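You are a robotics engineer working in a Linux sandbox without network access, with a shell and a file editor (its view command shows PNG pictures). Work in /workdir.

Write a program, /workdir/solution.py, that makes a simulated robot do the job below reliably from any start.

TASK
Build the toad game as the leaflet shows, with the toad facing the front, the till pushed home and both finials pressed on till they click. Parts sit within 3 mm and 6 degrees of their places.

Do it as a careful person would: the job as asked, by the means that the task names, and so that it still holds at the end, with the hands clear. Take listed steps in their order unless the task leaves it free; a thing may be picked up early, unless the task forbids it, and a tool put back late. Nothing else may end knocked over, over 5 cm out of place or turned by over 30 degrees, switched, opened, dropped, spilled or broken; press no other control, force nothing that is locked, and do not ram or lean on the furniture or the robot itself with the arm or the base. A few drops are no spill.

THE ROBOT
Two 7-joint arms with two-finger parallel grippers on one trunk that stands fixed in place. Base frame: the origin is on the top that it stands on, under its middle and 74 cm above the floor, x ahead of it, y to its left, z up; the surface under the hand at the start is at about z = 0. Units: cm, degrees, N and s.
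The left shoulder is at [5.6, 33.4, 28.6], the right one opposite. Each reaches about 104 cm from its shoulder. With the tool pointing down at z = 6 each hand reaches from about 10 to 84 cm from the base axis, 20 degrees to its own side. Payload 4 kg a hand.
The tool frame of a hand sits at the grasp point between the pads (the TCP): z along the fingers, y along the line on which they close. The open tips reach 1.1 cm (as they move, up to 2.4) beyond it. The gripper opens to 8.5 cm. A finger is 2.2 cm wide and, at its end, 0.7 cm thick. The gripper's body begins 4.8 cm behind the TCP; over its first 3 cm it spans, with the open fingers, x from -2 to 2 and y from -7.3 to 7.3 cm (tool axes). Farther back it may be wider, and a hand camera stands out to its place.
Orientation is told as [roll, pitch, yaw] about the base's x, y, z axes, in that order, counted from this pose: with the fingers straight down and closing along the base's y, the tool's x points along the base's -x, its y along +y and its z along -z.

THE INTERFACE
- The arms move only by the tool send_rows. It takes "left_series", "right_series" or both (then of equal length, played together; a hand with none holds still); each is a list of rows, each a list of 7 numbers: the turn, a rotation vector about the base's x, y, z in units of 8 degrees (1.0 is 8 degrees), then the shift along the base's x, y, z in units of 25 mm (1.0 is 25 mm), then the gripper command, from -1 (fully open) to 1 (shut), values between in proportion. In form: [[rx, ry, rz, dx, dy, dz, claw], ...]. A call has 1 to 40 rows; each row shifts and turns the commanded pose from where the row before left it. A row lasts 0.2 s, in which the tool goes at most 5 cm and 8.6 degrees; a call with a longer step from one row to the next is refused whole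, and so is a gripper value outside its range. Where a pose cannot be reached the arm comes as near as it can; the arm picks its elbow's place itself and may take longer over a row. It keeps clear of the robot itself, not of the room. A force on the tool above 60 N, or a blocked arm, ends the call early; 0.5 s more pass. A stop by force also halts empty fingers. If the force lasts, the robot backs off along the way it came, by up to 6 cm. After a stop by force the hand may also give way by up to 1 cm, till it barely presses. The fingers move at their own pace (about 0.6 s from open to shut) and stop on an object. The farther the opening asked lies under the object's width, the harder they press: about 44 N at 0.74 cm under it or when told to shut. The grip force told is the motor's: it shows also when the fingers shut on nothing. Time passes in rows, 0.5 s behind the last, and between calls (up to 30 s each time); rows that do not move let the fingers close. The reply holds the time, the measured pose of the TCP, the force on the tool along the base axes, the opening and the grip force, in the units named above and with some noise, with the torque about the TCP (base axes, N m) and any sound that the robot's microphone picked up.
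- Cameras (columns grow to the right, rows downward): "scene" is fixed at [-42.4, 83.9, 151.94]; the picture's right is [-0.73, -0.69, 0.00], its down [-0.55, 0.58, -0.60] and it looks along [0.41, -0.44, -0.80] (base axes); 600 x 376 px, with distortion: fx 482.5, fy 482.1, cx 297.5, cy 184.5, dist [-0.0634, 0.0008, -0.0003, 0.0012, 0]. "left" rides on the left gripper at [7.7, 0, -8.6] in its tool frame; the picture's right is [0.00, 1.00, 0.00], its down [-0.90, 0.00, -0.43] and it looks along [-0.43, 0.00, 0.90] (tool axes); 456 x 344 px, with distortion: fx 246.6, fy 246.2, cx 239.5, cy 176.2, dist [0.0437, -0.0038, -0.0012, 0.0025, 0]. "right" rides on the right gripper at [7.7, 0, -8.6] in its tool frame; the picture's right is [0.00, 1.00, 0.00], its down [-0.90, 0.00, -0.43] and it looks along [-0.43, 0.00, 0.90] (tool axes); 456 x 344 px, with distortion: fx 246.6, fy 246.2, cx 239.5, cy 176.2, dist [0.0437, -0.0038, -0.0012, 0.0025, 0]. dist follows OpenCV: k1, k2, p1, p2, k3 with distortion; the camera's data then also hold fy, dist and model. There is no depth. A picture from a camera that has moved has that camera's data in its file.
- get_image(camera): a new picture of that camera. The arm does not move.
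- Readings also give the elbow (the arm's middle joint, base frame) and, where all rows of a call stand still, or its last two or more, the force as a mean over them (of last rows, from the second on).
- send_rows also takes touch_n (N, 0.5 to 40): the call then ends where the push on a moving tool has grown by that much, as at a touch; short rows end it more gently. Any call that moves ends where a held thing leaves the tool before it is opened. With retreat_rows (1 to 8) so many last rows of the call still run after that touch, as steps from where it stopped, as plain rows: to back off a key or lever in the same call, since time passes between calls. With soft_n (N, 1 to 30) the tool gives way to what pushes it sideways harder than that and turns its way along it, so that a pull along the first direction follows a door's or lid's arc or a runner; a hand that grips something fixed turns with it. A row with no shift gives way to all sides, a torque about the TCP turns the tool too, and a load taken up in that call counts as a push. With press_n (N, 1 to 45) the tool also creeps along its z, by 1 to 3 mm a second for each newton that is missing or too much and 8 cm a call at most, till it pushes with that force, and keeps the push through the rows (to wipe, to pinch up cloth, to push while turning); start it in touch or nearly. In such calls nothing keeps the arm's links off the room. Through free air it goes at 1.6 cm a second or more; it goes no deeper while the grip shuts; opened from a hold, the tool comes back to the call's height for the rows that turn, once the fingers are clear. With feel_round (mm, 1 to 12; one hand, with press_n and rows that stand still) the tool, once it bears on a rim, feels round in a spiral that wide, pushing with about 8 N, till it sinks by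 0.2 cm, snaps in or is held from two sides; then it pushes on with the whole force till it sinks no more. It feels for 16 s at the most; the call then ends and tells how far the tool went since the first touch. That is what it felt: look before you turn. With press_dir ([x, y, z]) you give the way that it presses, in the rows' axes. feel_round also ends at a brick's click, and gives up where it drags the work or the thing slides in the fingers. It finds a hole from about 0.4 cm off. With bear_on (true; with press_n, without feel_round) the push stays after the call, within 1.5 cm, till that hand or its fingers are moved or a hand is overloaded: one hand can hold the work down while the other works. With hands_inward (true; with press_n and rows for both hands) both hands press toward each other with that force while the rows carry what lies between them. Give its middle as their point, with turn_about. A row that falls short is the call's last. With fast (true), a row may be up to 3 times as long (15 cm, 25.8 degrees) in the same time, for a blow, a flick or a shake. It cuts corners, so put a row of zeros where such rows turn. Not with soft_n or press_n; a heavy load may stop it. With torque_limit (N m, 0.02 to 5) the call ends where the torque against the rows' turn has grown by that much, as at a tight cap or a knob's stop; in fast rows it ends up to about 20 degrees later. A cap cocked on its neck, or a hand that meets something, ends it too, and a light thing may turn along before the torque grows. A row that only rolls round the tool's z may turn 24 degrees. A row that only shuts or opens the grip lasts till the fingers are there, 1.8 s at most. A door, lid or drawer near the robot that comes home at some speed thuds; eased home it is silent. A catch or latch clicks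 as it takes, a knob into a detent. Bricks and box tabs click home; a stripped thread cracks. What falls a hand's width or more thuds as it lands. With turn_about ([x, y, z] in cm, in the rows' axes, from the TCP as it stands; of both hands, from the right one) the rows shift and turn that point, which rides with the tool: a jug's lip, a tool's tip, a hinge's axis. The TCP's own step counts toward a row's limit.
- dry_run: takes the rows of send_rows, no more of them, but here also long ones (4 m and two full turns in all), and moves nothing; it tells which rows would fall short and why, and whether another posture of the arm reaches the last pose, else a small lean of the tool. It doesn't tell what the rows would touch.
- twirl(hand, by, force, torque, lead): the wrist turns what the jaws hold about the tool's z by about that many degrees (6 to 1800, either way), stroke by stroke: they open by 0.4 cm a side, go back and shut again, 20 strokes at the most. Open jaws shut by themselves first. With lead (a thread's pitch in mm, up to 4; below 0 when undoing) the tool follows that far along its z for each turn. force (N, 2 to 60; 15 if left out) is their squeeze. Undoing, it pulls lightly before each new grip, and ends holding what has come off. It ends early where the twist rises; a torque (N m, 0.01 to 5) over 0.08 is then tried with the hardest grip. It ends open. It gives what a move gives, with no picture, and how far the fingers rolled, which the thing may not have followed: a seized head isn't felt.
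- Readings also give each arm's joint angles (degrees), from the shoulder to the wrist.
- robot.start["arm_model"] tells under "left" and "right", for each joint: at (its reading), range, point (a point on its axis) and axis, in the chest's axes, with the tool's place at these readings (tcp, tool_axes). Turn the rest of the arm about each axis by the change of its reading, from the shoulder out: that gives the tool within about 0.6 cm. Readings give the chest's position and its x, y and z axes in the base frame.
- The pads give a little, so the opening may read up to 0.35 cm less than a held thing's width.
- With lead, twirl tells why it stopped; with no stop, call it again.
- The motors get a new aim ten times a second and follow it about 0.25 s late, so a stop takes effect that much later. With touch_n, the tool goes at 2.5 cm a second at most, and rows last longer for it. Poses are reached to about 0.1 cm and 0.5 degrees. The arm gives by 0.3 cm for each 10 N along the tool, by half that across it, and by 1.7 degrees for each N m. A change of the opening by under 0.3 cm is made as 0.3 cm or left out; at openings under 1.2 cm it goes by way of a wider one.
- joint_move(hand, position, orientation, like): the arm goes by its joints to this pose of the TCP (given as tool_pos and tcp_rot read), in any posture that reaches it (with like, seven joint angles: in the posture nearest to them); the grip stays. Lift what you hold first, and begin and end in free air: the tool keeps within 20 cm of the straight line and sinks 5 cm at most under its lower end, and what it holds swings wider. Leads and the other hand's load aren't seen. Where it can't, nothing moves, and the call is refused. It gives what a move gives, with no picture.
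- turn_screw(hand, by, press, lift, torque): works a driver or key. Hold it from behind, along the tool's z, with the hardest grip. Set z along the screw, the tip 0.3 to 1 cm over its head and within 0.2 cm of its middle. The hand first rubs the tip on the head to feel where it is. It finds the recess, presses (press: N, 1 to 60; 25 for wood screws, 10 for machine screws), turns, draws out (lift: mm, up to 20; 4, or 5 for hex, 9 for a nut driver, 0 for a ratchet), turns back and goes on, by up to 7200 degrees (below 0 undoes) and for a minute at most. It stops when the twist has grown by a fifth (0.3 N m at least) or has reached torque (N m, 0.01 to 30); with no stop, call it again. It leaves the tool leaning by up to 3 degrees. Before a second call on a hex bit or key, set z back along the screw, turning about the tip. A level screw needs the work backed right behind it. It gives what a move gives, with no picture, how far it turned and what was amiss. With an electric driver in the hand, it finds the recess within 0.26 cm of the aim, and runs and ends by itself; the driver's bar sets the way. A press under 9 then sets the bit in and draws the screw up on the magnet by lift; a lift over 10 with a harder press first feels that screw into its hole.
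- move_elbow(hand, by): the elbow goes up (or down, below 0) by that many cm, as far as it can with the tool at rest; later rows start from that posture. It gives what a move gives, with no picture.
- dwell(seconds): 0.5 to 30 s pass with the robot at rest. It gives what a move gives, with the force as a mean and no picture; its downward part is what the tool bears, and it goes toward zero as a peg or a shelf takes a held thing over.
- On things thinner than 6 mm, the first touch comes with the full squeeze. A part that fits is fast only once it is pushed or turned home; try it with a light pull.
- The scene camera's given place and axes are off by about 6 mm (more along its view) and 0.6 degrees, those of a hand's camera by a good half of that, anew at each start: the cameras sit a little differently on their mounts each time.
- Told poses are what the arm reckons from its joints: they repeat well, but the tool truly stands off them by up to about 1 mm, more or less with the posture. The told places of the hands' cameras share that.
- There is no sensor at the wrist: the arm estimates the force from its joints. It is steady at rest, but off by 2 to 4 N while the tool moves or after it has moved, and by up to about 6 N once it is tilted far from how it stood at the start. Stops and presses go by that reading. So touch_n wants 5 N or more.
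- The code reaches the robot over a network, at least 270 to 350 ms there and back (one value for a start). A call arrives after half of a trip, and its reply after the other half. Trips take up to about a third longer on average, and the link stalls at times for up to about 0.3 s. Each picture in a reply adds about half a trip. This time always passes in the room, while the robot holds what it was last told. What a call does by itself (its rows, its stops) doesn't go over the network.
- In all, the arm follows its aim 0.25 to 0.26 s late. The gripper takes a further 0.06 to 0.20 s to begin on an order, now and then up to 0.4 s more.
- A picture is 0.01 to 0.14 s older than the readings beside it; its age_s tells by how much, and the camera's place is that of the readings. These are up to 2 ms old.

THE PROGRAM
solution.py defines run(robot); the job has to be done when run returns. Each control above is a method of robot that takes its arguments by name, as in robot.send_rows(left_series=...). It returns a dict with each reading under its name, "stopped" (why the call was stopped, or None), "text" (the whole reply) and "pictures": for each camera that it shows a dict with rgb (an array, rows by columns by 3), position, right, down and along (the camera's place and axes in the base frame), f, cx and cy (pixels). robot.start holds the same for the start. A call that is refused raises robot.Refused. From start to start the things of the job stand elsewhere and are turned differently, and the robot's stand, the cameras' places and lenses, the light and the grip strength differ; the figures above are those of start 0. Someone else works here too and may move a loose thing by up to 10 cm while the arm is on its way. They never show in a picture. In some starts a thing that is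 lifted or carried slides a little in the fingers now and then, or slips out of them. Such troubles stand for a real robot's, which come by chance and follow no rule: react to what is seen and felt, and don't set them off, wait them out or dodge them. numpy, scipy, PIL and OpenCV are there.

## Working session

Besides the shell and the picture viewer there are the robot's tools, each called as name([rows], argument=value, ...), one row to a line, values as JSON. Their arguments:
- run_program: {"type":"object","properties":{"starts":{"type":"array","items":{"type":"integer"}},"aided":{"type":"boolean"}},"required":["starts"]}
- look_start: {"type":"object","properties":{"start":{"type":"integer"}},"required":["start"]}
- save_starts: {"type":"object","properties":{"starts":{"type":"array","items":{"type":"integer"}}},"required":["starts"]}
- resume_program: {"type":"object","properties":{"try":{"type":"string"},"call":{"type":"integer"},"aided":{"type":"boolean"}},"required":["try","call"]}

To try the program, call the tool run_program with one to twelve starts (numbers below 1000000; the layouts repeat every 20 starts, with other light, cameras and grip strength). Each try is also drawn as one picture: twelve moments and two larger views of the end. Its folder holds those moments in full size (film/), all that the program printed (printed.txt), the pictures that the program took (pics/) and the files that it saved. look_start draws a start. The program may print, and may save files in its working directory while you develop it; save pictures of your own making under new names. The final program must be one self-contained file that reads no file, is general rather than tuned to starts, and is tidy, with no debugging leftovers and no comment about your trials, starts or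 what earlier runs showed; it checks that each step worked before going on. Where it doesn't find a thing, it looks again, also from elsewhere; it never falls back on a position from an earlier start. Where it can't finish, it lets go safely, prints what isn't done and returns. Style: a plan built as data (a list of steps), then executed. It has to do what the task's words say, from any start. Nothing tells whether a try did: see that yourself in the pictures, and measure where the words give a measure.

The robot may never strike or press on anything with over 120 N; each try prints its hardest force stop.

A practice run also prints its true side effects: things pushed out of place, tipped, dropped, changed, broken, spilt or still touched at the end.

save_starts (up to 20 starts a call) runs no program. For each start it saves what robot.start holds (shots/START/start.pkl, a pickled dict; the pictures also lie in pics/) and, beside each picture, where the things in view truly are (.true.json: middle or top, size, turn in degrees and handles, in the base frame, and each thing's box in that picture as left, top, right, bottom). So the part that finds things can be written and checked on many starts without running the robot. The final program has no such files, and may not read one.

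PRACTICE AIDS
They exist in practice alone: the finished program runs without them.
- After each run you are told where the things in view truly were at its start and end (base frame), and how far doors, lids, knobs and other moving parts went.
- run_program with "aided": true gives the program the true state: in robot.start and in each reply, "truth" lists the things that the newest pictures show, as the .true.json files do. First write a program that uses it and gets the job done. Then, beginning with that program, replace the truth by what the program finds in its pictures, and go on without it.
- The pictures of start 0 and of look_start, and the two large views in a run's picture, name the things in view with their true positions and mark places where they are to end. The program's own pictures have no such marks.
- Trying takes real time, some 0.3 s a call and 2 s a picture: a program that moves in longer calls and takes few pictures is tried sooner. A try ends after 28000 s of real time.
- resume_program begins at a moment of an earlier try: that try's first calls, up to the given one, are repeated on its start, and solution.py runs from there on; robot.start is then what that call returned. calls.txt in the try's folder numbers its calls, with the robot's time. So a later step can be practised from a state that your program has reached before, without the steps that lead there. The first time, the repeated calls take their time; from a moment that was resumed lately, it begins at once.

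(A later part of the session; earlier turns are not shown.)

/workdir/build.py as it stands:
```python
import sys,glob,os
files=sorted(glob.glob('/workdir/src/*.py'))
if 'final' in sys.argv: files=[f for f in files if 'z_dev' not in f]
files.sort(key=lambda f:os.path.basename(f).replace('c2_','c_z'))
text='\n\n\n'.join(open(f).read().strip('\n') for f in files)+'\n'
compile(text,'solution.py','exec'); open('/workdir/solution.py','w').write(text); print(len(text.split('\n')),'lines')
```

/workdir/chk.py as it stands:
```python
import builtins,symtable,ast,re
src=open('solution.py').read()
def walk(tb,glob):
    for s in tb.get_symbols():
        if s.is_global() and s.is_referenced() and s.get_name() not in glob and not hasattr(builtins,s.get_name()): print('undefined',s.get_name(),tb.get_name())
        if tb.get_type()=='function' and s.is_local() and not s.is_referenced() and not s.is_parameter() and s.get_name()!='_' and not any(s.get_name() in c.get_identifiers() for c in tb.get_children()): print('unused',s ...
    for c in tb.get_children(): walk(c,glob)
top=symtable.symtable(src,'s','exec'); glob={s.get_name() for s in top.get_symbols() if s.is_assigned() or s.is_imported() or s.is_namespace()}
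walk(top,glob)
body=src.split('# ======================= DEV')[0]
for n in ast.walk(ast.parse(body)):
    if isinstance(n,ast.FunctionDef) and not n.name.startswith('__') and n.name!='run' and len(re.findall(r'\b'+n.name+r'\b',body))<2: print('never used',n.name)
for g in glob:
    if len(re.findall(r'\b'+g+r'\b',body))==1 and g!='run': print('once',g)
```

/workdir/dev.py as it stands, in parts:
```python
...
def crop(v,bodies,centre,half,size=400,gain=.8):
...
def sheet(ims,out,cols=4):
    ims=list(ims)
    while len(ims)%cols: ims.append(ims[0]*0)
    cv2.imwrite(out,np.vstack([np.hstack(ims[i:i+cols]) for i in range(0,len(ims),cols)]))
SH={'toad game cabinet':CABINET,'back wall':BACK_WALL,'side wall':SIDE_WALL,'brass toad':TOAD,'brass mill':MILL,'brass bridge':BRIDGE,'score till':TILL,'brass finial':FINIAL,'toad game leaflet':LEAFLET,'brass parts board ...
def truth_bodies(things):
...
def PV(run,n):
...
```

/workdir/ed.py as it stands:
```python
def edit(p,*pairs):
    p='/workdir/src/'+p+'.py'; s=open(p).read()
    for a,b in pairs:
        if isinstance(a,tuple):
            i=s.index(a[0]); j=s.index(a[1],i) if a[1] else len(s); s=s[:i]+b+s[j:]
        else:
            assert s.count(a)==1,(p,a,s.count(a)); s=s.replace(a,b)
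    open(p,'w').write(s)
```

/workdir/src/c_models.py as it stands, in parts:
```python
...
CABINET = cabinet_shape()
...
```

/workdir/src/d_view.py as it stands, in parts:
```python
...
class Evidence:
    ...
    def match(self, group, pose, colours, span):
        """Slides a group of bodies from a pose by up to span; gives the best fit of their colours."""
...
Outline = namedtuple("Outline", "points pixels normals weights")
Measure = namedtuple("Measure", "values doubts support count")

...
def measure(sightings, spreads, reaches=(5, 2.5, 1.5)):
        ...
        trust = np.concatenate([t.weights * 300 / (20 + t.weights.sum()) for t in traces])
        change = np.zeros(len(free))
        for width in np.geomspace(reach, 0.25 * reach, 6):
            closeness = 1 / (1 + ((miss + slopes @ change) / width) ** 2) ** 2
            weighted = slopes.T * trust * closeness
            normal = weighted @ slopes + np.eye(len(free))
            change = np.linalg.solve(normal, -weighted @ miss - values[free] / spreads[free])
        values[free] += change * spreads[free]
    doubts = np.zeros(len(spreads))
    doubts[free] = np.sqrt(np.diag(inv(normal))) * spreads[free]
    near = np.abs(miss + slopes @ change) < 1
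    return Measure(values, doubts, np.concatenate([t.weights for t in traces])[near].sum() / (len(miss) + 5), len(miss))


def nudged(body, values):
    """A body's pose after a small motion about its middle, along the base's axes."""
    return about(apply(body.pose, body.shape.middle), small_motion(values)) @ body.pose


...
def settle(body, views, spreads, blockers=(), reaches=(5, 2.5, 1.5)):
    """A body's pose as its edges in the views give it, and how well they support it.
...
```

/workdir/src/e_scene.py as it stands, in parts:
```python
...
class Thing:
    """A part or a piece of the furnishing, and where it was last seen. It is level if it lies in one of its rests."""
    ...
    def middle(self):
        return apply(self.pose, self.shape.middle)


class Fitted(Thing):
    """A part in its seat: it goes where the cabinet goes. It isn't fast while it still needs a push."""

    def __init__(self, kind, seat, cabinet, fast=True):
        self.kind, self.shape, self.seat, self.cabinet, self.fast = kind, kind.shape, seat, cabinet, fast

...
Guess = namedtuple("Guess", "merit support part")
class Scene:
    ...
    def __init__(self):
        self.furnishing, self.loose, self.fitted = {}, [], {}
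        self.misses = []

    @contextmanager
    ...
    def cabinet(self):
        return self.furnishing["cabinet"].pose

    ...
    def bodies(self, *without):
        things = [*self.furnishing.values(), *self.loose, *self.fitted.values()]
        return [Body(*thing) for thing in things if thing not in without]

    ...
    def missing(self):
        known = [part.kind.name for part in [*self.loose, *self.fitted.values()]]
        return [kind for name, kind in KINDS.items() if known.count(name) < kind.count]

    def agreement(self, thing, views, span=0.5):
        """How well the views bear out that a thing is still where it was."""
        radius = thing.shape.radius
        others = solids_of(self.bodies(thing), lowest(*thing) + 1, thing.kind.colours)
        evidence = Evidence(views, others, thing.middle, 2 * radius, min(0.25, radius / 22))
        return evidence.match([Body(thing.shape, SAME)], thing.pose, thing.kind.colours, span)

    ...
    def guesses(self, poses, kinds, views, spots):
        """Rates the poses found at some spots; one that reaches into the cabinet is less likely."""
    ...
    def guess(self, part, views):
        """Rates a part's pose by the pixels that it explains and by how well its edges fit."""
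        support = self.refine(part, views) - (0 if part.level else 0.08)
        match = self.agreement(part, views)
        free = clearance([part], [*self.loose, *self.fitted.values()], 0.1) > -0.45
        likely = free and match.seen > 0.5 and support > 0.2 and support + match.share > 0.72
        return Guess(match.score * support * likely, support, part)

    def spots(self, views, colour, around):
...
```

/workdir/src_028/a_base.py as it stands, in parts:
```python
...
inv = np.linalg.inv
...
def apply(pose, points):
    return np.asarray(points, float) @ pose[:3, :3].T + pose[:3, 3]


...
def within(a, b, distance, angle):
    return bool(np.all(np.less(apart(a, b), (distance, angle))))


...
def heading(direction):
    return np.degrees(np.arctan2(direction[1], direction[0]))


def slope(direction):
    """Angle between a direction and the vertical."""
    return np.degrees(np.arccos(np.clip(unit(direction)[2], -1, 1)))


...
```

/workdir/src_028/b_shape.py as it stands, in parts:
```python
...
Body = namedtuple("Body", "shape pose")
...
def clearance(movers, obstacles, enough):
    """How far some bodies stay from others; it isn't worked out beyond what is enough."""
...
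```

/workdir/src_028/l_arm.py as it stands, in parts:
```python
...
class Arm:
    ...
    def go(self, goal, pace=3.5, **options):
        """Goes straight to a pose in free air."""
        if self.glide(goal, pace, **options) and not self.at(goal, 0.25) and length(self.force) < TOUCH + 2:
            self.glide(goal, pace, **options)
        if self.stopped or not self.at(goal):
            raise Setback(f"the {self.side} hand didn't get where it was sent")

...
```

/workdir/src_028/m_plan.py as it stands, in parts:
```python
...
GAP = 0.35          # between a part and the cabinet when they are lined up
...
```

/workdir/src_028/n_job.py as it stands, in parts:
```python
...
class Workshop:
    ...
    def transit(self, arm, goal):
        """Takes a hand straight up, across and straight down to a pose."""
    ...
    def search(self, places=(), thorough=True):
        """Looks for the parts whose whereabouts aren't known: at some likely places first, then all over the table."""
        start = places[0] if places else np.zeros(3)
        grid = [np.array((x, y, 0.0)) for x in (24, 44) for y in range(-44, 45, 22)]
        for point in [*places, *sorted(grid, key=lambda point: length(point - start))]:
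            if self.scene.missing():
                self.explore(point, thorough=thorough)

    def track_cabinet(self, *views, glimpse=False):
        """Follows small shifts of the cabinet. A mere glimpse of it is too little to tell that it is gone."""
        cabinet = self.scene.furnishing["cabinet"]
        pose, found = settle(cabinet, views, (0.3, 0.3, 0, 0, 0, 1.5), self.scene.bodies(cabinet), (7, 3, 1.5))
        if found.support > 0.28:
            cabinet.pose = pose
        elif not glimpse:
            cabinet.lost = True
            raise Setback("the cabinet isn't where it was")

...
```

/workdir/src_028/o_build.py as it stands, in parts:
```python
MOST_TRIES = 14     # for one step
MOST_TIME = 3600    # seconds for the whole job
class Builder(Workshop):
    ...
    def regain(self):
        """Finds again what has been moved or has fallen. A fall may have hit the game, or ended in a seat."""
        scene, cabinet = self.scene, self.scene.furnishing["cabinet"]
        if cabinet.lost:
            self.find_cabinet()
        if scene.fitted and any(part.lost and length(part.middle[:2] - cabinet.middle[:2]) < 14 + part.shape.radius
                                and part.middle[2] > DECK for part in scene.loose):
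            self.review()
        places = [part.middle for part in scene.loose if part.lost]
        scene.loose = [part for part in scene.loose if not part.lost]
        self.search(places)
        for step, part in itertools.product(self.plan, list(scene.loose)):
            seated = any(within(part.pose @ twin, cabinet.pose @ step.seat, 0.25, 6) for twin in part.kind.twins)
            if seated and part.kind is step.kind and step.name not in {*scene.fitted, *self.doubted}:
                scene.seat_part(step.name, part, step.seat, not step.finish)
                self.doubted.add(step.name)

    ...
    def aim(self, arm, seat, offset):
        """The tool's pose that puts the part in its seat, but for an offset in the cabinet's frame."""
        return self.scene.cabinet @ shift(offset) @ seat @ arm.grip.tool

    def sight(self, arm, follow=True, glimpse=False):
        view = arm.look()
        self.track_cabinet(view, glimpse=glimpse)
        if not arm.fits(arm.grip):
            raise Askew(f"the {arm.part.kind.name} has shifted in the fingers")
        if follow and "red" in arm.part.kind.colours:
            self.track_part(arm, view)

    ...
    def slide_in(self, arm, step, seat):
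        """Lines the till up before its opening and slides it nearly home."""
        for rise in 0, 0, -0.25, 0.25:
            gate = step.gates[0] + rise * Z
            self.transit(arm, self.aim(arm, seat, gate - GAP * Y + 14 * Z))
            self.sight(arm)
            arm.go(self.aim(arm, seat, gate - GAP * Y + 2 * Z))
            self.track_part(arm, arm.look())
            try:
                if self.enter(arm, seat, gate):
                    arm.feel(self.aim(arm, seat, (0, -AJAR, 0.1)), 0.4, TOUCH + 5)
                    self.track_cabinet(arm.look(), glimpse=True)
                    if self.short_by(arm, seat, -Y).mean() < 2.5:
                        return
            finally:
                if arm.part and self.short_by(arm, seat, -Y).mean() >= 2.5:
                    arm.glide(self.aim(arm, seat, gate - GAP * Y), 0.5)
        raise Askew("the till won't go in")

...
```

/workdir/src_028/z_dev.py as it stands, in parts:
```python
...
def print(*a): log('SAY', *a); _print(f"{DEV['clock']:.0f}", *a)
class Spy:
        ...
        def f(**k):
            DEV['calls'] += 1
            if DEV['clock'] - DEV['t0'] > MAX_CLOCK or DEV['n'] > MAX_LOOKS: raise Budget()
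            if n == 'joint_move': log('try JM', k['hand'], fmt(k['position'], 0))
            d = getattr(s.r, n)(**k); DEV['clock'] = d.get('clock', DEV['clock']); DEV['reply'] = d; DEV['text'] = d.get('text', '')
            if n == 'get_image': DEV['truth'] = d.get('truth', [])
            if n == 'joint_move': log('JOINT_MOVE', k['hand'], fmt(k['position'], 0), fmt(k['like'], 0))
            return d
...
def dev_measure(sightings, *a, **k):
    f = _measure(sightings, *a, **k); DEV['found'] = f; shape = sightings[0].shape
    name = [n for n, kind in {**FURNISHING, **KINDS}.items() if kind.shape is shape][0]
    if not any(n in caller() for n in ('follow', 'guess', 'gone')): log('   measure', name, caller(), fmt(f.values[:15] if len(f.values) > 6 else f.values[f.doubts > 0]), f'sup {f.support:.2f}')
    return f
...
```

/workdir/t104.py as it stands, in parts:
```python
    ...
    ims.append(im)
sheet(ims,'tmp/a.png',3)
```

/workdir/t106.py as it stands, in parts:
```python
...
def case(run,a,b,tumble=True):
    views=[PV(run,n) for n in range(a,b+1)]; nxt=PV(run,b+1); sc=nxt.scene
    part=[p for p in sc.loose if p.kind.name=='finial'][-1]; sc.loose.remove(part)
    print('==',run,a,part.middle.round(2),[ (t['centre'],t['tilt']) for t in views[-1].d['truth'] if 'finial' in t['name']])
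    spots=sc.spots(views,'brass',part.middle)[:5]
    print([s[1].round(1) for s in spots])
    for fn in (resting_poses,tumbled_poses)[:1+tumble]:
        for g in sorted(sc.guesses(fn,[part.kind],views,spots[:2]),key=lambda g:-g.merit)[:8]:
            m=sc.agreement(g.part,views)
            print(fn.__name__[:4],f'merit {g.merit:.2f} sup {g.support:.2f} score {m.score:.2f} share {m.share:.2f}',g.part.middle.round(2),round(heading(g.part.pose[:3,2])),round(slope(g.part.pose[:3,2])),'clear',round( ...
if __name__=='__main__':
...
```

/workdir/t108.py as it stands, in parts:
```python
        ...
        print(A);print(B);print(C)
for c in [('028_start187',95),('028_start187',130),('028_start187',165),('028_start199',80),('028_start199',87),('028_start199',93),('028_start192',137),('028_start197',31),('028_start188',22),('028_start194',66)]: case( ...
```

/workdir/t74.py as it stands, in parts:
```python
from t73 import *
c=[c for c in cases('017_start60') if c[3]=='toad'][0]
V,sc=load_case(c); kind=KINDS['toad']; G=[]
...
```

```bash
cd /workdir && python - <<'E'
from ed import edit
edit('d_view',
('"values doubts support count"','"values support count"'),
('''    doubts = np.zeros(len(spreads))
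    doubts[free] = np.sqrt(np.diag(inv(normal))) * spreads[free]
''',''),
("Measure(values, doubts, np.concatenate","Measure(values, np.concatenate"))
edit('z_dev',("f.values[f.doubts > 0]","f.values"))
edit('n_job',
("        elif not glimpse:\n","        elif found.count > 30 and not glimpse:\n"))
edit('e_scene',
("        self.misses = []\n","        self.misses, self.mistakes = [], []     # where hands failed; where parts turned out not to be\n"),
('''        return Guess(match.score * support * likely, support, part)
''','''        errors = sum(part.lies_as(other) for other in self.mistakes)
        return Guess(match.score * support * likely * 0.85 ** errors, support, part)
'''),
('''        return apply(self.pose, self.shape.middle)


class Fitted''','''        return apply(self.pose, self.shape.middle)

    def lies_as(self, other, distance=0.5, angle=20):
        return self.kind is other.kind and any(
            within(self.pose @ twin, other.pose, distance, angle) for twin in self.kind.twins)


class Fitted'''))
edit('o_build',
("MOST_TRIES = 14 ","MOST_TRIES = 24 "),
('''        places = [part.middle for part in scene.loose if part.lost]
        scene.loose = [part for part in scene.loose if not part.lost]
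        self.search(places)
''','''        lost = [part for part in scene.loose if part.lost]
        scene.loose = [part for part in scene.loose if not part.lost]
        scene.mistakes += lost
        self.search([part.middle for part in lost])
'''),
('''            seated = any(within(part.pose @ twin, cabinet.pose @ step.seat, 0.25, 6) for twin in part.kind.twins)
            if seated and part.kind is step.kind and step.name not in {*scene.fitted, *self.doubted}:
''','''            seated = part.lies_as(Fitted(step.kind, step.seat, cabinet), 0.25, 6)
            if seated and step.name not in {*scene.fitted, *self.doubted}:
'''),
('''            self.transit(arm, self.aim(arm, seat, gate - GAP * Y + 14 * Z))
            self.sight(arm)
''','''            self.transit(arm, self.aim(arm, seat, gate + (0, 2.3, 14)))     # the front corners show beside the till
            self.sight(arm)
            arm.go(self.aim(arm, seat, gate - GAP * Y + 12 * Z))
'''))
E
(OMP_NUM_THREADS=1 python t107.py '028*' > tmp/reg_new_028.txt 2>&1 &) ; OMP_NUM_THREADS=1 timeout 570 python t107.py '017*' '018*' '019*' '022*' > tmp/reg_new_rest.txt 2>&1; diff <(sed 's/ [0-9]*s$//' tmp/reg_old_028.txt) <(sed 's/ [0-9]*s$//' tmp/reg_new_028.txt) | grep '^[<>]' | sort -k2,3 -s;  diff <(sed 's/ [0-9]*s$//' tmp/reg_old_rest.txt) <(sed 's/ [0-9]*s$//' tmp/reg_new_rest.txt) | grep '^[<>]' | sort -k2,3 -s
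```

```text
< 028_start187 102 finial [38.8  6.4  8.1] err 0.43 tilt 101/82 sup 0.56 L
> 028_start187 102 finial [38.8  6.2  7.9] err 0.20 tilt 77/82 sup 0.80 T
< 028_start187 109 finial [38.9  6.4  8.1] err 0.38 tilt 101/82 sup 0.54 L
> 028_start187 109 finial [38.8  6.2  7.9] err 0.20 tilt 77/82 sup 0.74 T
< 028_start187 116 finial [39.1  6.2  8.1] err 0.35 tilt 101/82 sup 0.51 L
> 028_start187 116 finial [39.1  6.1  7.8] err 0.20 tilt 80/82 sup 0.75 T
< 028_start187 123 finial [39.2  6.3  8.1] err 0.40 tilt 101/81 sup 0.58 L
> 028_start187 123 finial [39.2  6.   8. ] err 0.21 tilt 79/81 sup 0.80 T
< 028_start187 130 finial [39.2  6.1  8.1] err 0.33 tilt 101/81 sup 0.47 L
> 028_start187 130 finial [39.2  6.   8. ] err 0.22 tilt 79/81 sup 0.80 T
< 028_start187 137 finial [39.2  6.1  8.1] err 0.32 tilt 101/79 sup 0.46 L
> 028_start187 137 finial [39.3  6.   8.1] err 0.32 tilt 77/79 sup 0.76 T
< 028_start187 144 finial [39.2  6.2  8.1] err 0.34 tilt 101/79 sup 0.50 L
> 028_start187 144 finial [39.3  6.1  7.9] err 0.21 tilt 77/79 sup 0.81 T
< 028_start187 151 finial [39.2  6.2  8.1] err 0.32 tilt 101/79 sup 0.48 L
> 028_start187 151 finial [39.3  6.1  8.1] err 0.33 tilt 76/79 sup 0.76 T
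< 028_start187 158 finial [39.2  6.3  8.1] err 0.37 tilt 101/79 sup 0.53 L
> 028_start187 158 finial [39.2  6.1  8. ] err 0.24 tilt 78/79 sup 0.79 T
< 028_start187 172 finial [39.   6.5  8.1] err 0.47 tilt 101/79 sup 0.53 L
> 028_start187 172 finial [39.   6.2  8.1] err 0.33 tilt 75/79 sup 0.78 T
< 028_start187 95 finial [38.8  6.4  8.1] err 0.45 tilt 101/82 sup 0.58 L
> 028_start187 95 finial [38.9  6.2  7.9] err 0.15 tilt 77/82 sup 0.75 T
< 028_start188 22 bridge [42.7  9.   2.1] err 0.87 tilt 98/0 sup 0.30 T
> 028_start188 22 bridge [42.3  7.8  1.9] err 0.66 tilt 0/0 sup 0.22 L
< 028_start192 104 finial [31.9 -6.7  1.1] err 0.57 tilt 101/101 sup 0.31 L
> 028_start192 104 finial [31.7 -6.2  1. ] err 0.12 tilt 113/101 sup 0.30 T
< 028_start192 109 finial [31.8 -6.6  1.1] err 0.48 tilt 101/101 sup 0.33 L
> 028_start192 109 finial [31.7 -6.1  1. ] err 0.16 tilt 112/101 sup 0.31 T
< 028_start192 119 finial [31.8 -6.7  1.1] err 0.57 tilt 101/101 sup 0.27 L
> 028_start192 119 finial [31.6 -6.1  1.1] err 0.18 tilt 101/101 sup 0.23 L
< 028_start192 137 finial [22.1 -6.1  8.9] err 0.25 tilt 18/26 sup 0.74 T
> 028_start192 137 finial [22.1 -6.1  8.7] err 0.16 tilt 19/26 sup 0.74 T
< 028_start192 94 finial [31.7 -6.6  1.1] err 0.52 tilt 101/101 sup 0.33 L
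> 028_start192 94 finial [31.7 -6.2  1.1] err 0.19 tilt 101/101 sup 0.26 L
< 028_start192 99 finial [31.7 -6.6  1.1] err 0.49 tilt 101/101 sup 0.31 L
> 028_start192 99 finial [31.7 -6.2  1.1] err 0.15 tilt 101/101 sup 0.24 L
< 028_start199 100 finial [32.8 -3.5  8.2] err 0.18 tilt 91/92 sup 0.46 T
> 028_start199 100 finial [32.8 -3.5  7.9] err 0.10 tilt 90/92 sup 0.52 T
< 028_start199 80 none finial
> 028_start199 80 finial [32.7 -3.3  8.1] err 0.22 tilt 78/84 sup 0.43 T
< 028_start199 87 none finial
> 028_start199 87 finial [32.6 -3.3  7.9] err 0.29 tilt 91/92 sup 0.47 T
< 028_start199 93 finial [33.4 -2.4  8.1] err 1.24 tilt 101/92 sup 0.37 L
> 028_start199 93 finial [32.6 -3.3  7.9] err 0.27 tilt 92/92 sup 0.44 T
< 017_start68 44 bridge [45.3 16.4  1.9] err 0.06 tilt 168/165 sup 0.83 T
> 017_start68 44 bridge [45.3 16.4  1.8] err 0.04 tilt 168/165 sup 0.83 T
< 017_start68 48 bridge [45.3 16.4  1.9] err 0.06 tilt 166/165 sup 0.82 T
> 017_start68 48 bridge [45.3 16.4  1.8] err 0.04 tilt 167/165 sup 0.80 T
< 017_start68 52 bridge [45.3 16.4  1.9] err 0.07 tilt 166/165 sup 0.81 T
> 017_start68 52 bridge [45.3 16.4  1.8] err 0.04 tilt 167/165 sup 0.81 T
< 017_start68 56 bridge [45.3 16.4  1.8] err 0.03 tilt 167/165 sup 0.82 T
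> 017_start68 56 bridge [45.3 16.4  1.8] err 0.05 tilt 167/165 sup 0.83 T
< 017_start68 60 bridge [45.3 16.4  1.8] err 0.05 tilt 166/165 sup 0.82 T
> 017_start68 60 bridge [45.3 16.4  1.8] err 0.04 tilt 166/165 sup 0.81 T
< 017_start68 64 bridge [45.3 16.4  1.8] err 0.05 tilt 166/165 sup 0.80 T
> 017_start68 64 bridge [45.3 16.4  1.9] err 0.07 tilt 166/165 sup 0.79 T
< 017_start68 68 bridge [45.3 16.5  1.8] err 0.08 tilt 165/165 sup 0.72 T
> 017_start68 68 bridge [45.3 16.5  1.8] err 0.09 tilt 164/165 sup 0.72 T
< 017_start68 72 bridge [45.3 16.4  1.8] err 0.05 tilt 165/165 sup 0.78 T
> 017_start68 72 bridge [45.3 16.4  1.8] err 0.05 tilt 165/165 sup 0.77 T
< 017_start68 80 bridge [45.3 16.4  1.8] err 0.02 tilt 166/165 sup 0.84 T
> 017_start68 80 bridge [45.3 16.4  1.8] err 0.04 tilt 166/165 sup 0.84 T
< 017_start68 84 bridge [45.3 16.4  1.8] err 0.04 tilt 167/165 sup 0.82 T
> 017_start68 84 bridge [45.3 16.4  1.8] err 0.05 tilt 165/165 sup 0.82 T
< 017_start68 88 bridge [45.3 16.4  1.8] err 0.03 tilt 164/165 sup 0.76 T
> 017_start68 88 bridge [45.3 16.4  1.8] err 0.03 tilt 164/165 sup 0.77 T
< 017_start73 42 side wall [46.8 23.   1. ] err 0.19 tilt 98/97 sup 0.85 T
> 017_start73 42 side wall [46.8 23.   1. ] err 0.18 tilt 98/97 sup 0.85 T
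< 017_start73 59 side wall [46.1 24.8  1.1] err 0.14 tilt 96/95 sup 0.70 T
> 017_start73 59 side wall [46.1 24.8  1.1] err 0.14 tilt 96/95 sup 0.71 T
< 017_start76 49 back wall [21.  21.7  1.1] err 0.20 tilt 81/82 sup 0.79 T
> 017_start76 49 back wall [21.  21.7  1.1] err 0.20 tilt 81/82 sup 0.78 T
< 017_start76 77 back wall [21.  21.8  1.1] err 0.16 tilt 81/82 sup 0.77 T
> 017_start76 77 back wall [21.  21.8  1.1] err 0.16 tilt 81/82 sup 0.78 T
< 017_start76 85 back wall [20.9 21.8  1. ] err 0.08 tilt 81/82 sup 0.81 T
< 017_start78 37 side wall [33.8 33.7  4.6] err 0.23 tilt 0/0 sup 1.02 L
< 017_start78 67 till [ 13.3 -13.3   1.5] err 0.10 tilt 0/0 sup 0.78 L
< 018_start60 26 mill [36.4 -5.4  1.9] err 0.06 tilt 0/45 sup 0.67 L
< 018_start60 52 side wall [24.2 29.6  1. ] err 0.34 tilt 87/87 sup 0.83 T
< 018_start60 64 side wall [24.3 29.5  1. ] err 0.35 tilt 87/87 sup 0.80 T
< 018_start60 68 side wall [24.3 29.6  0.9] err 0.41 tilt 87/87 sup 0.81 T
< 018_start60 72 side wall [24.3 29.6  1. ] err 0.39 tilt 87/87 sup 0.80 T
```

```bash
cd /workdir && grep -n "SAY\|PICK\|FOUND\|DROP\|confirm" runs/028_start188/log.txt | cut -c1-170 | head -20; cat > t110.py <<'E'
from dev import *
run=sys.argv[1]; a=int(sys.argv[2])
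views=[PV(run,n) for n in range(a,a+4)]; sc=views[-1].scene
point=np.mean([v.tool[:3,3] for v in views],0)*(1,1,0)
cab=sc.furnishing['cabinet']
pose,found=settle(cab,views,(0.3,0.3,0,0,0,1.5),sc.bodies(cab),(7,3,1.5)); print(found)
if found.support>.28: cab.pose=pose
kind=[k for k in sc.missing()][0]
spots=sc.spots(views,kind.colours[0],point)[:5]
print(kind.name,[(t['centre'],t['tilt'],t['yaw']) for t in views[-1].d['truth'] if kind.name in t['name'].replace('toad game','')],[s[1].round(1) for s in spots])
G=[]
for fn in (resting_poses,tumbled_poses):
    gs=sorted(sc.guesses(fn,[kind],views,spots[:2]),key=lambda g:-g.merit)[:6]; G+=gs
    for g in gs:
        m=sc.agreement(g.part,views)
        print(fn.__name__[:4],f'merit {g.merit:.2f} sup {g.support:.2f} score {m.score:.2f} share {m.share:.2f}',g.part.middle.round(2),round(heading(g.part.pose[:3,0])),round(slope(g.part.pose[:3,2])),'clear',round(clearance([g.part],[Body(CABINET,sc.cabinet)],1),2))
p=max(G,key=lambda g:g.merit).part
ims=[crop(v,[Body(*p)],p.middle,5,380) for v in views]
for v in views: v.rgb=np.uint8(255*np.dstack([v.chance['brass']]*3))
ims+=[crop(v,[Body(*p)],p.middle,5,380) for v in views]
sheet(ims,'tmp/a.png',4)
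E
OMP_NUM_THREADS=1 python t110.py 028_start188 22
```

```text
58:88#27 PICK toad right g [1] 3.6  cost 1.3 open 5.2 [35.3 -16.9 3.5] level lean 0
61:110#29    measure toad refine<confirm [-0.03 0.02 0.00 0.00 0.00 -1.85 0.00 0.00] sup 0.51
103:151#56 PICK mill right g [1] 5.4  cost 1.3 open 7.0 [41.7 -17.1 1.9] level lean 0
107:157#59    measure mill refine<confirm [-0.04 0.13 0.00 0.00 0.00 0.53 0.00 0.00] sup 0.33
141:197#85 PICK bridge right g [0] 1.4  cost 1.6 open 3.0 [35.9 -24.1 2.7] level lean 0
144:205#87    measure bridge refine<confirm [-0.12 0.06 0.00 0.00 0.00 -0.86 0.00 0.00] sup 0.69
154:223#96 DROP side bridge [-2.4 11.7 2.7]
157:226#98 SAY left bridge: dev drop
172:249#106 FOUND bridge [42.3 7.8 1.9] tilt 0 level true [([42.8, 8.2, 1.9], 0, 52.0)]
173:249#106 PICK bridge right g [0] 1.4  cost 1.8 open 3.0 [35.7 -29.3 2.7] level lean 0
176:265#108    measure bridge refine<confirm [0.08 -0.00 0.00 0.00 0.00 -0.26 0.00 0.00] sup 0.85
209:301#133 PICK bridge left g [26] 1.4 rough cost 6.3 open 3.0 [42.3 7.8 1.9] level lean 45
217:320#139    measure bridge refine<confirm [0.13 0.03 0.00 0.00 0.00 14.36 0.00 0.00] sup 0.49
240:357#158 PICK bridge left g [1] 1.4  cost 1.0 open 3.0 [51.4 8.3 1.9] level lean 0
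243:364#160    measure bridge refine<confirm [0.04 0.04 0.00 0.00 0.00 0.03 0.00 0.00] sup 0.60
276:402#185 PICK back wall left g [0] 0.8  cost 1.4 open 2.4 [34.0 34.5 5.0] level lean 0
280:408#188    measure back wall refine<confirm [-0.09 -0.03 0.00 0.00 0.00 -0.35 0.00 0.00] sup 0.74
326:468#221 PICK side wall left g [0] 0.8  cost 1.2 open 2.4 [33.9 23.4 4.6] level lean 0
330:472#224    measure side wall refine<confirm [0.02 0.05 0.00 0.00 0.00 -0.55 0.00 0.00] sup 0.41
399:565#276 PICK side wall left g [0] 0.8  cost 1.3 open 2.4 [33.9 28.9 4.6] level lean 0
Measure(values=array([-0.13471933,  0.0399994 ,  0.        ,  0.        ,  0.        ,
       -0.05370708, -0.23767678,  0.01319354]), support=np.float64(0.8668261672973101), count=2032)
bridge [([42.8, 8.2, 1.9], 0, 52.0), ([35.8, -29.3, 2.7], 0, -1.0)] [array([42.9,  8.2,  0. ])]
rest merit 3.79 sup 0.23 score 16.67 share 0.58 [42.32  7.76  1.9 ] 39 0 clear -0.01
rest merit 0.00 sup 0.14 score 10.85 share 0.37 [41.97  8.14  0.7 ] 93 90 clear -0.47
rest merit 0.00 sup 0.13 score 10.85 share 0.36 [42.02  8.16  0.7 ] 93 90 clear -0.42
tumb merit 4.09 sup 0.26 score 15.87 share 0.55 [42.57  8.79  1.88] 3 107 clear -0.23
tumb merit 0.00 sup 0.20 score 13.60 share 0.47 [42.47  8.61  2.34] 117 84 clear -0.0
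tumb merit 0.00 sup 0.21 score 14.72 share 0.50 [42.48  8.61  2.2 ] -51 89 clear -0.07
tumb merit 0.00 sup 0.14 score 16.70 share 0.47 [42.6   7.77  2.04] 74 102 clear 0.39
tumb merit 0.00 sup 0.22 score 13.67 share 0.47 [42.47  8.61  2.38] -64 84 clear -0.02
tumb merit 0.00 sup 0.20 score 12.36 share 0.45 [42.38  8.47  2.66] 88 74 clear 0.15
```

View /workdir/tmp/a.png

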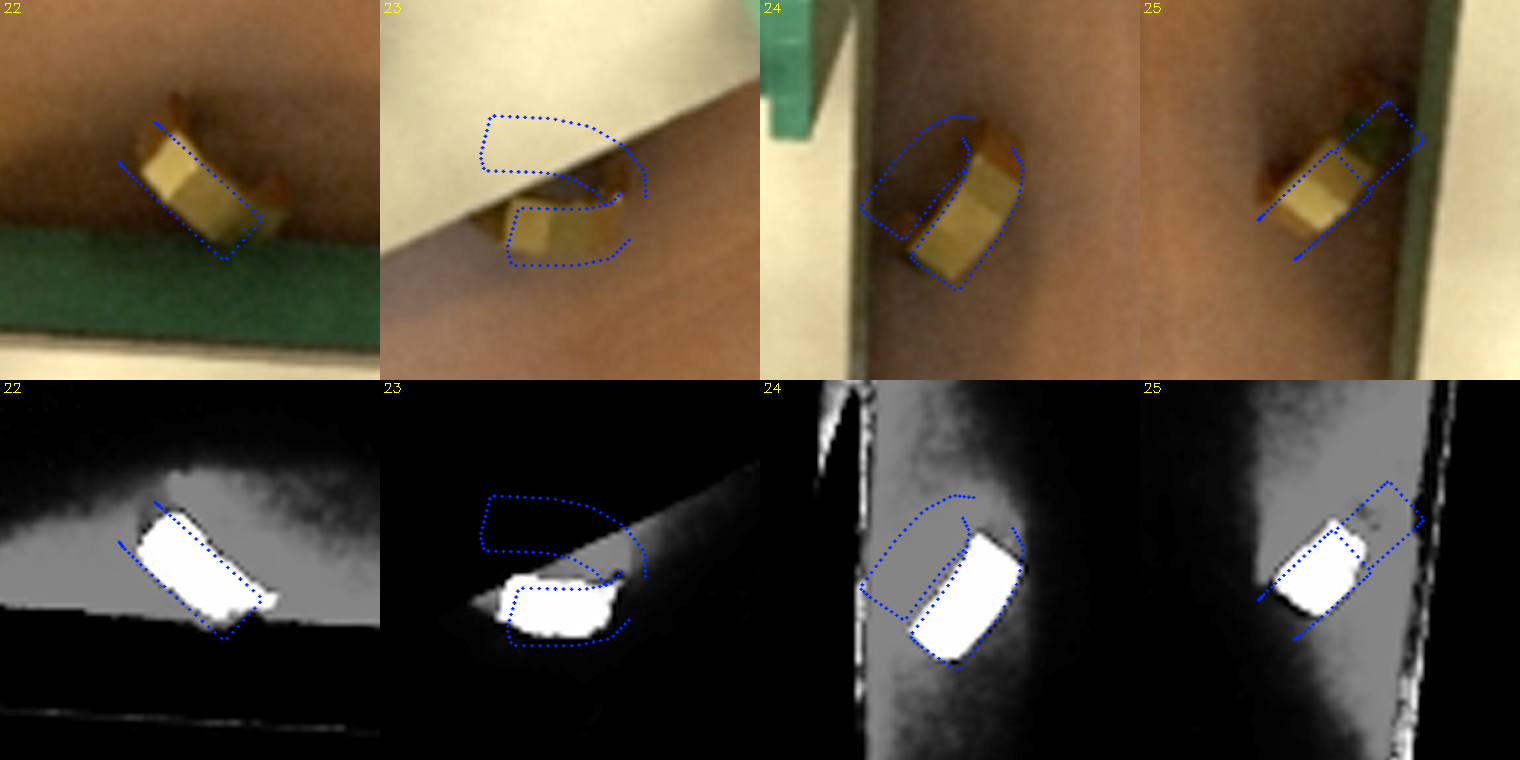

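```bash
cd /workdir && cat > t111.py <<'E'
from dev import *
def go(run,a):
    views=[PV(run,n) for n in range(a,a+4)]; sc=views[-1].scene
    point=np.mean([v.tool[:3,3] for v in views],0)*(1,1,0)
    cab=sc.furnishing['cabinet']
    pose,found=settle(cab,views,(0.3,0.3,0,0,0,1.5),sc.bodies(cab),(7,3,1.5))
    if found.support>.28: cab.pose=pose
    kind=[k for k in sc.missing()][0]
    spots=sc.spots(views,kind.colours[0],point)[:5]
    print('==',run,a,kind.name,[(t['centre'],t['tilt'],t['yaw']) for t in views[-1].d['truth'] if kind.name in t['name'].replace('toad game','')])
    gs=sorted(sc.guesses(resting_poses,[kind],views,spots[:2]),key=lambda g:-g.merit)[:3]
    def show(g,tag): print(tag,f'merit {g.merit:.2f} sup {g.support:.2f}',g.part.middle.round(2),round(heading(g.part.pose[:3,0])),round(slope(g.part.pose[:3,2])))
    rng=np.random.default_rng(0)
    for g in gs:
        show(g,'was'); t=time.process_time(); best=g
        for i in range(12):
            p=Thing(kind,nudged(best.part,rng.normal(size=6)*(.35,.35,0,0,0,12)))
            h=sc.guess(p,views)
            if h.merit>best.merit: best=h
        show(best,f'   now {time.process_time()-t:.1f}s')
for c in [('028_start188',22),('028_start192',94),('028_start192',12),('028_start192',20),('028_start199',12),('028_start199',63),('017_start60',12),('028_start194',66),('028_start197',72)]: go(*c)
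E
OMP_NUM_THREADS=1 python t111.py
```

```text
== 028_start188 22 bridge [([42.8, 8.2, 1.9], 0, 52.0), ([35.8, -29.3, 2.7], 0, -1.0)]
was merit 3.79 sup 0.23 [42.32  7.76  1.9 ] 39 0
   now 0.8s merit 4.05 sup 0.24 [42.71  8.07  1.9 ] 51 0
was merit 0.00 sup 0.14 [41.97  8.14  0.7 ] 93 90
   now 0.8s merit 0.00 sup 0.14 [41.97  8.14  0.7 ] 93 90
was merit 0.00 sup 0.13 [42.02  8.16  0.7 ] 93 90
   now 0.8s merit 0.00 sup 0.13 [42.02  8.16  0.7 ] 93 90
== 028_start192 94 finial [([31.8, -6.1, 1.1], 101, -167.0), ([30.0, 9.5, 16.6], 0, 47.0)]
was merit 2.96 sup 0.27 [31.63 -6.21  1.08] 180 101
   now 0.8s merit 3.21 sup 0.29 [31.61 -6.19  1.08] 178 101
was merit 2.31 sup 0.33 [31.66 -6.6   1.08] 27 101
   now 0.8s merit 3.41 sup 0.34 [31.66 -6.6   1.08] 28 101
was merit 2.04 sup 0.24 [31.46 -6.08  1.62] 2 0
   now 0.8s merit 2.69 sup 0.30 [31.31 -5.65  1.62] -7 0
== 028_start192 12 toad [([20.9, 13.4, 2.7], 0, 179.0)]
was merit 10.14 sup 0.30 [21.09 13.3   2.68] 179 0
   now 1.7s merit 11.08 sup 0.33 [21.09 13.3   2.68] 180 0
was merit 7.98 sup 0.25 [21.05 13.14  2.68] -1 0
   now 1.6s merit 8.24 sup 0.26 [21.03 13.27  2.68] -2 0
was merit 7.00 sup 0.23 [21.3  13.41  2.68] 83 0
   now 1.6s merit 7.54 sup 0.24 [21.28 13.28  2.68] 87 0
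== 028_start192 20 toad [([46.8, 8.1, 1.6], 99, 174.0)]
was merit 23.08 sup 0.41 [46.86  7.96  1.73] -180 96
   now 1.4s merit 23.28 sup 0.41 [46.93  8.21  1.73] -174 96
was merit 16.10 sup 0.35 [45.8   8.07  2.68] -86 0
   now 1.3s merit 16.11 sup 0.35 [45.78  8.08  2.68] -86 0
was merit 15.64 sup 0.32 [46.81  8.09  2.12] 88 80
   now 1.3s merit 16.24 sup 0.33 [46.78  8.09  2.12] 87 80
== 028_start199 12 toad [([19.1, 6.6, 2.7], 0, 76.0)]
was merit 7.83 sup 0.35 [19.18  6.46  2.68] 74 0
   now 1.5s merit 8.88 sup 0.40 [19.07  6.48  2.68] 74 0
was merit 0.00 sup 0.25 [19.24  6.32  2.68] 173 0
   now 1.5s merit 0.00 sup 0.25 [19.24  6.32  2.68] 173 0
was merit 0.00 sup 0.27 [19.19  6.39  2.68] -1 0
   now 1.5s merit 5.07 sup 0.27 [19.46  6.86  2.68] 24 0
== 028_start199 63 finial [([42.8, -32.9, 1.9], 101, -84.0), ([40.5, -4.0, 1.1], 101, -108.0)]
was merit 3.78 sup 0.35 [40.16 -4.03  1.08] 47 101
   now 0.8s merit 4.43 sup 0.40 [40.42 -4.04  1.08] 54 101
was merit 3.74 sup 0.35 [40.16 -3.99  1.08] 47 101
   now 0.7s merit 4.74 sup 0.43 [40.41 -4.04  1.08] 54 101
was merit 2.92 sup 0.32 [39.98 -3.97  1.08] -157 101
   now 0.7s merit 3.20 sup 0.35 [39.94 -4.    1.08] -156 101
== 017_start60 12 toad [([33.0, 1.3, 1.6], 99, 28.0)]
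was merit 12.04 sup 0.28 [32.96  1.47  1.73] 33 96
   now 1.6s merit 12.78 sup 0.30 [32.93  1.42  1.73] 33 96
was merit 8.96 sup 0.24 [34.18  1.98  2.68] 139 0
   now 1.5s merit 9.28 sup 0.25 [34.17  1.98  2.68] 150 0
was merit 0.00 sup 0.19 [33.3   1.83  2.68] 80 0
   now 1.5s merit 8.50 sup 0.23 [33.43  2.14  2.68] 55 0
== 028_start194 66 finial [([16.7, 5.5, 1.6], 0, 99.0), ([39.2, -33.9, 2.4], 0, -88.0)]
was merit 8.31 sup 0.57 [16.72  5.37  1.62] 10 0
   now 0.7s merit 8.72 sup 0.60 [16.73  5.35  1.62] 15 0
was merit 3.03 sup 0.35 [17.13  5.48  1.08] -113 101
   now 0.7s merit 4.00 sup 0.36 [17.14  5.5   1.08] -113 101
== 028_start197 72 finial [([39.6, 7.5, 16.6], 0, 14.0), ([43.7, -13.4, 1.1], 101, 151.0)]
was merit 5.89 sup 0.44 [ 43.6  -13.39   1.08] -19 101
   now 0.7s merit 5.99 sup 0.46 [ 43.48 -13.39   1.08] -14 101
was merit 4.21 sup 0.39 [ 43.96 -13.28   1.62] 0 0
   now 0.7s merit 4.26 sup 0.39 [ 43.72 -12.95   1.62] 2 0
was merit 3.14 sup 0.29 [ 43.66 -12.97   1.08] 144 101
   now 0.7s merit 3.32 sup 0.30 [ 43.55 -12.86   1.08] 149 101
```

```bash
cd /workdir && python build.py && python chk.py | grep -v unused; cat t96.py
```

```text
2523 lines
from dev import *
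SE={'brass toad':[(0,2.4,9.1)],'brass mill':[(0,-4.6,8.8)],'brass bridge':[(-6,-4.2,8.3),(6,-4.2,8.3)],'back wall':[(0,7.9,11.15)],'side wall':[(-9.9,0,10.8),(9.9,0,10.8)],'brass finial':[(-9.9,7.9,16.6),(9.9,7.9,16.6)],'score till':[(0,-7.3,2.9)]}
for run in sorted(glob.glob('runs/'+sys.argv[1])):
    fs=sorted(glob.glob(run+'/v*.pkl'))[-2:]; out={}
    for f in fs:
        T=pickle.load(open(f,'rb'))['truth']; c=[t for t in T if 'cabinet' in t['name']]
        if not c: continue
        C=shift(*c[0]['centre'][:2],0)@turn(Z,c[0]['yaw'])
        for t in T:
            if t['name'] in SE:
                p=apply(inv(C),t['centre']); d=length(np.array(SE[t['name']])-p); out[t['name'].split()[-1][:3]+str(d.argmin())+('b' if 'back' in t['name'] else '')]=f"{d.min():.2f}/{t['tilt']}"
    print(run[5:],len(out),' '.join(f'{k}:{v}' for k,v in out.items()))
```

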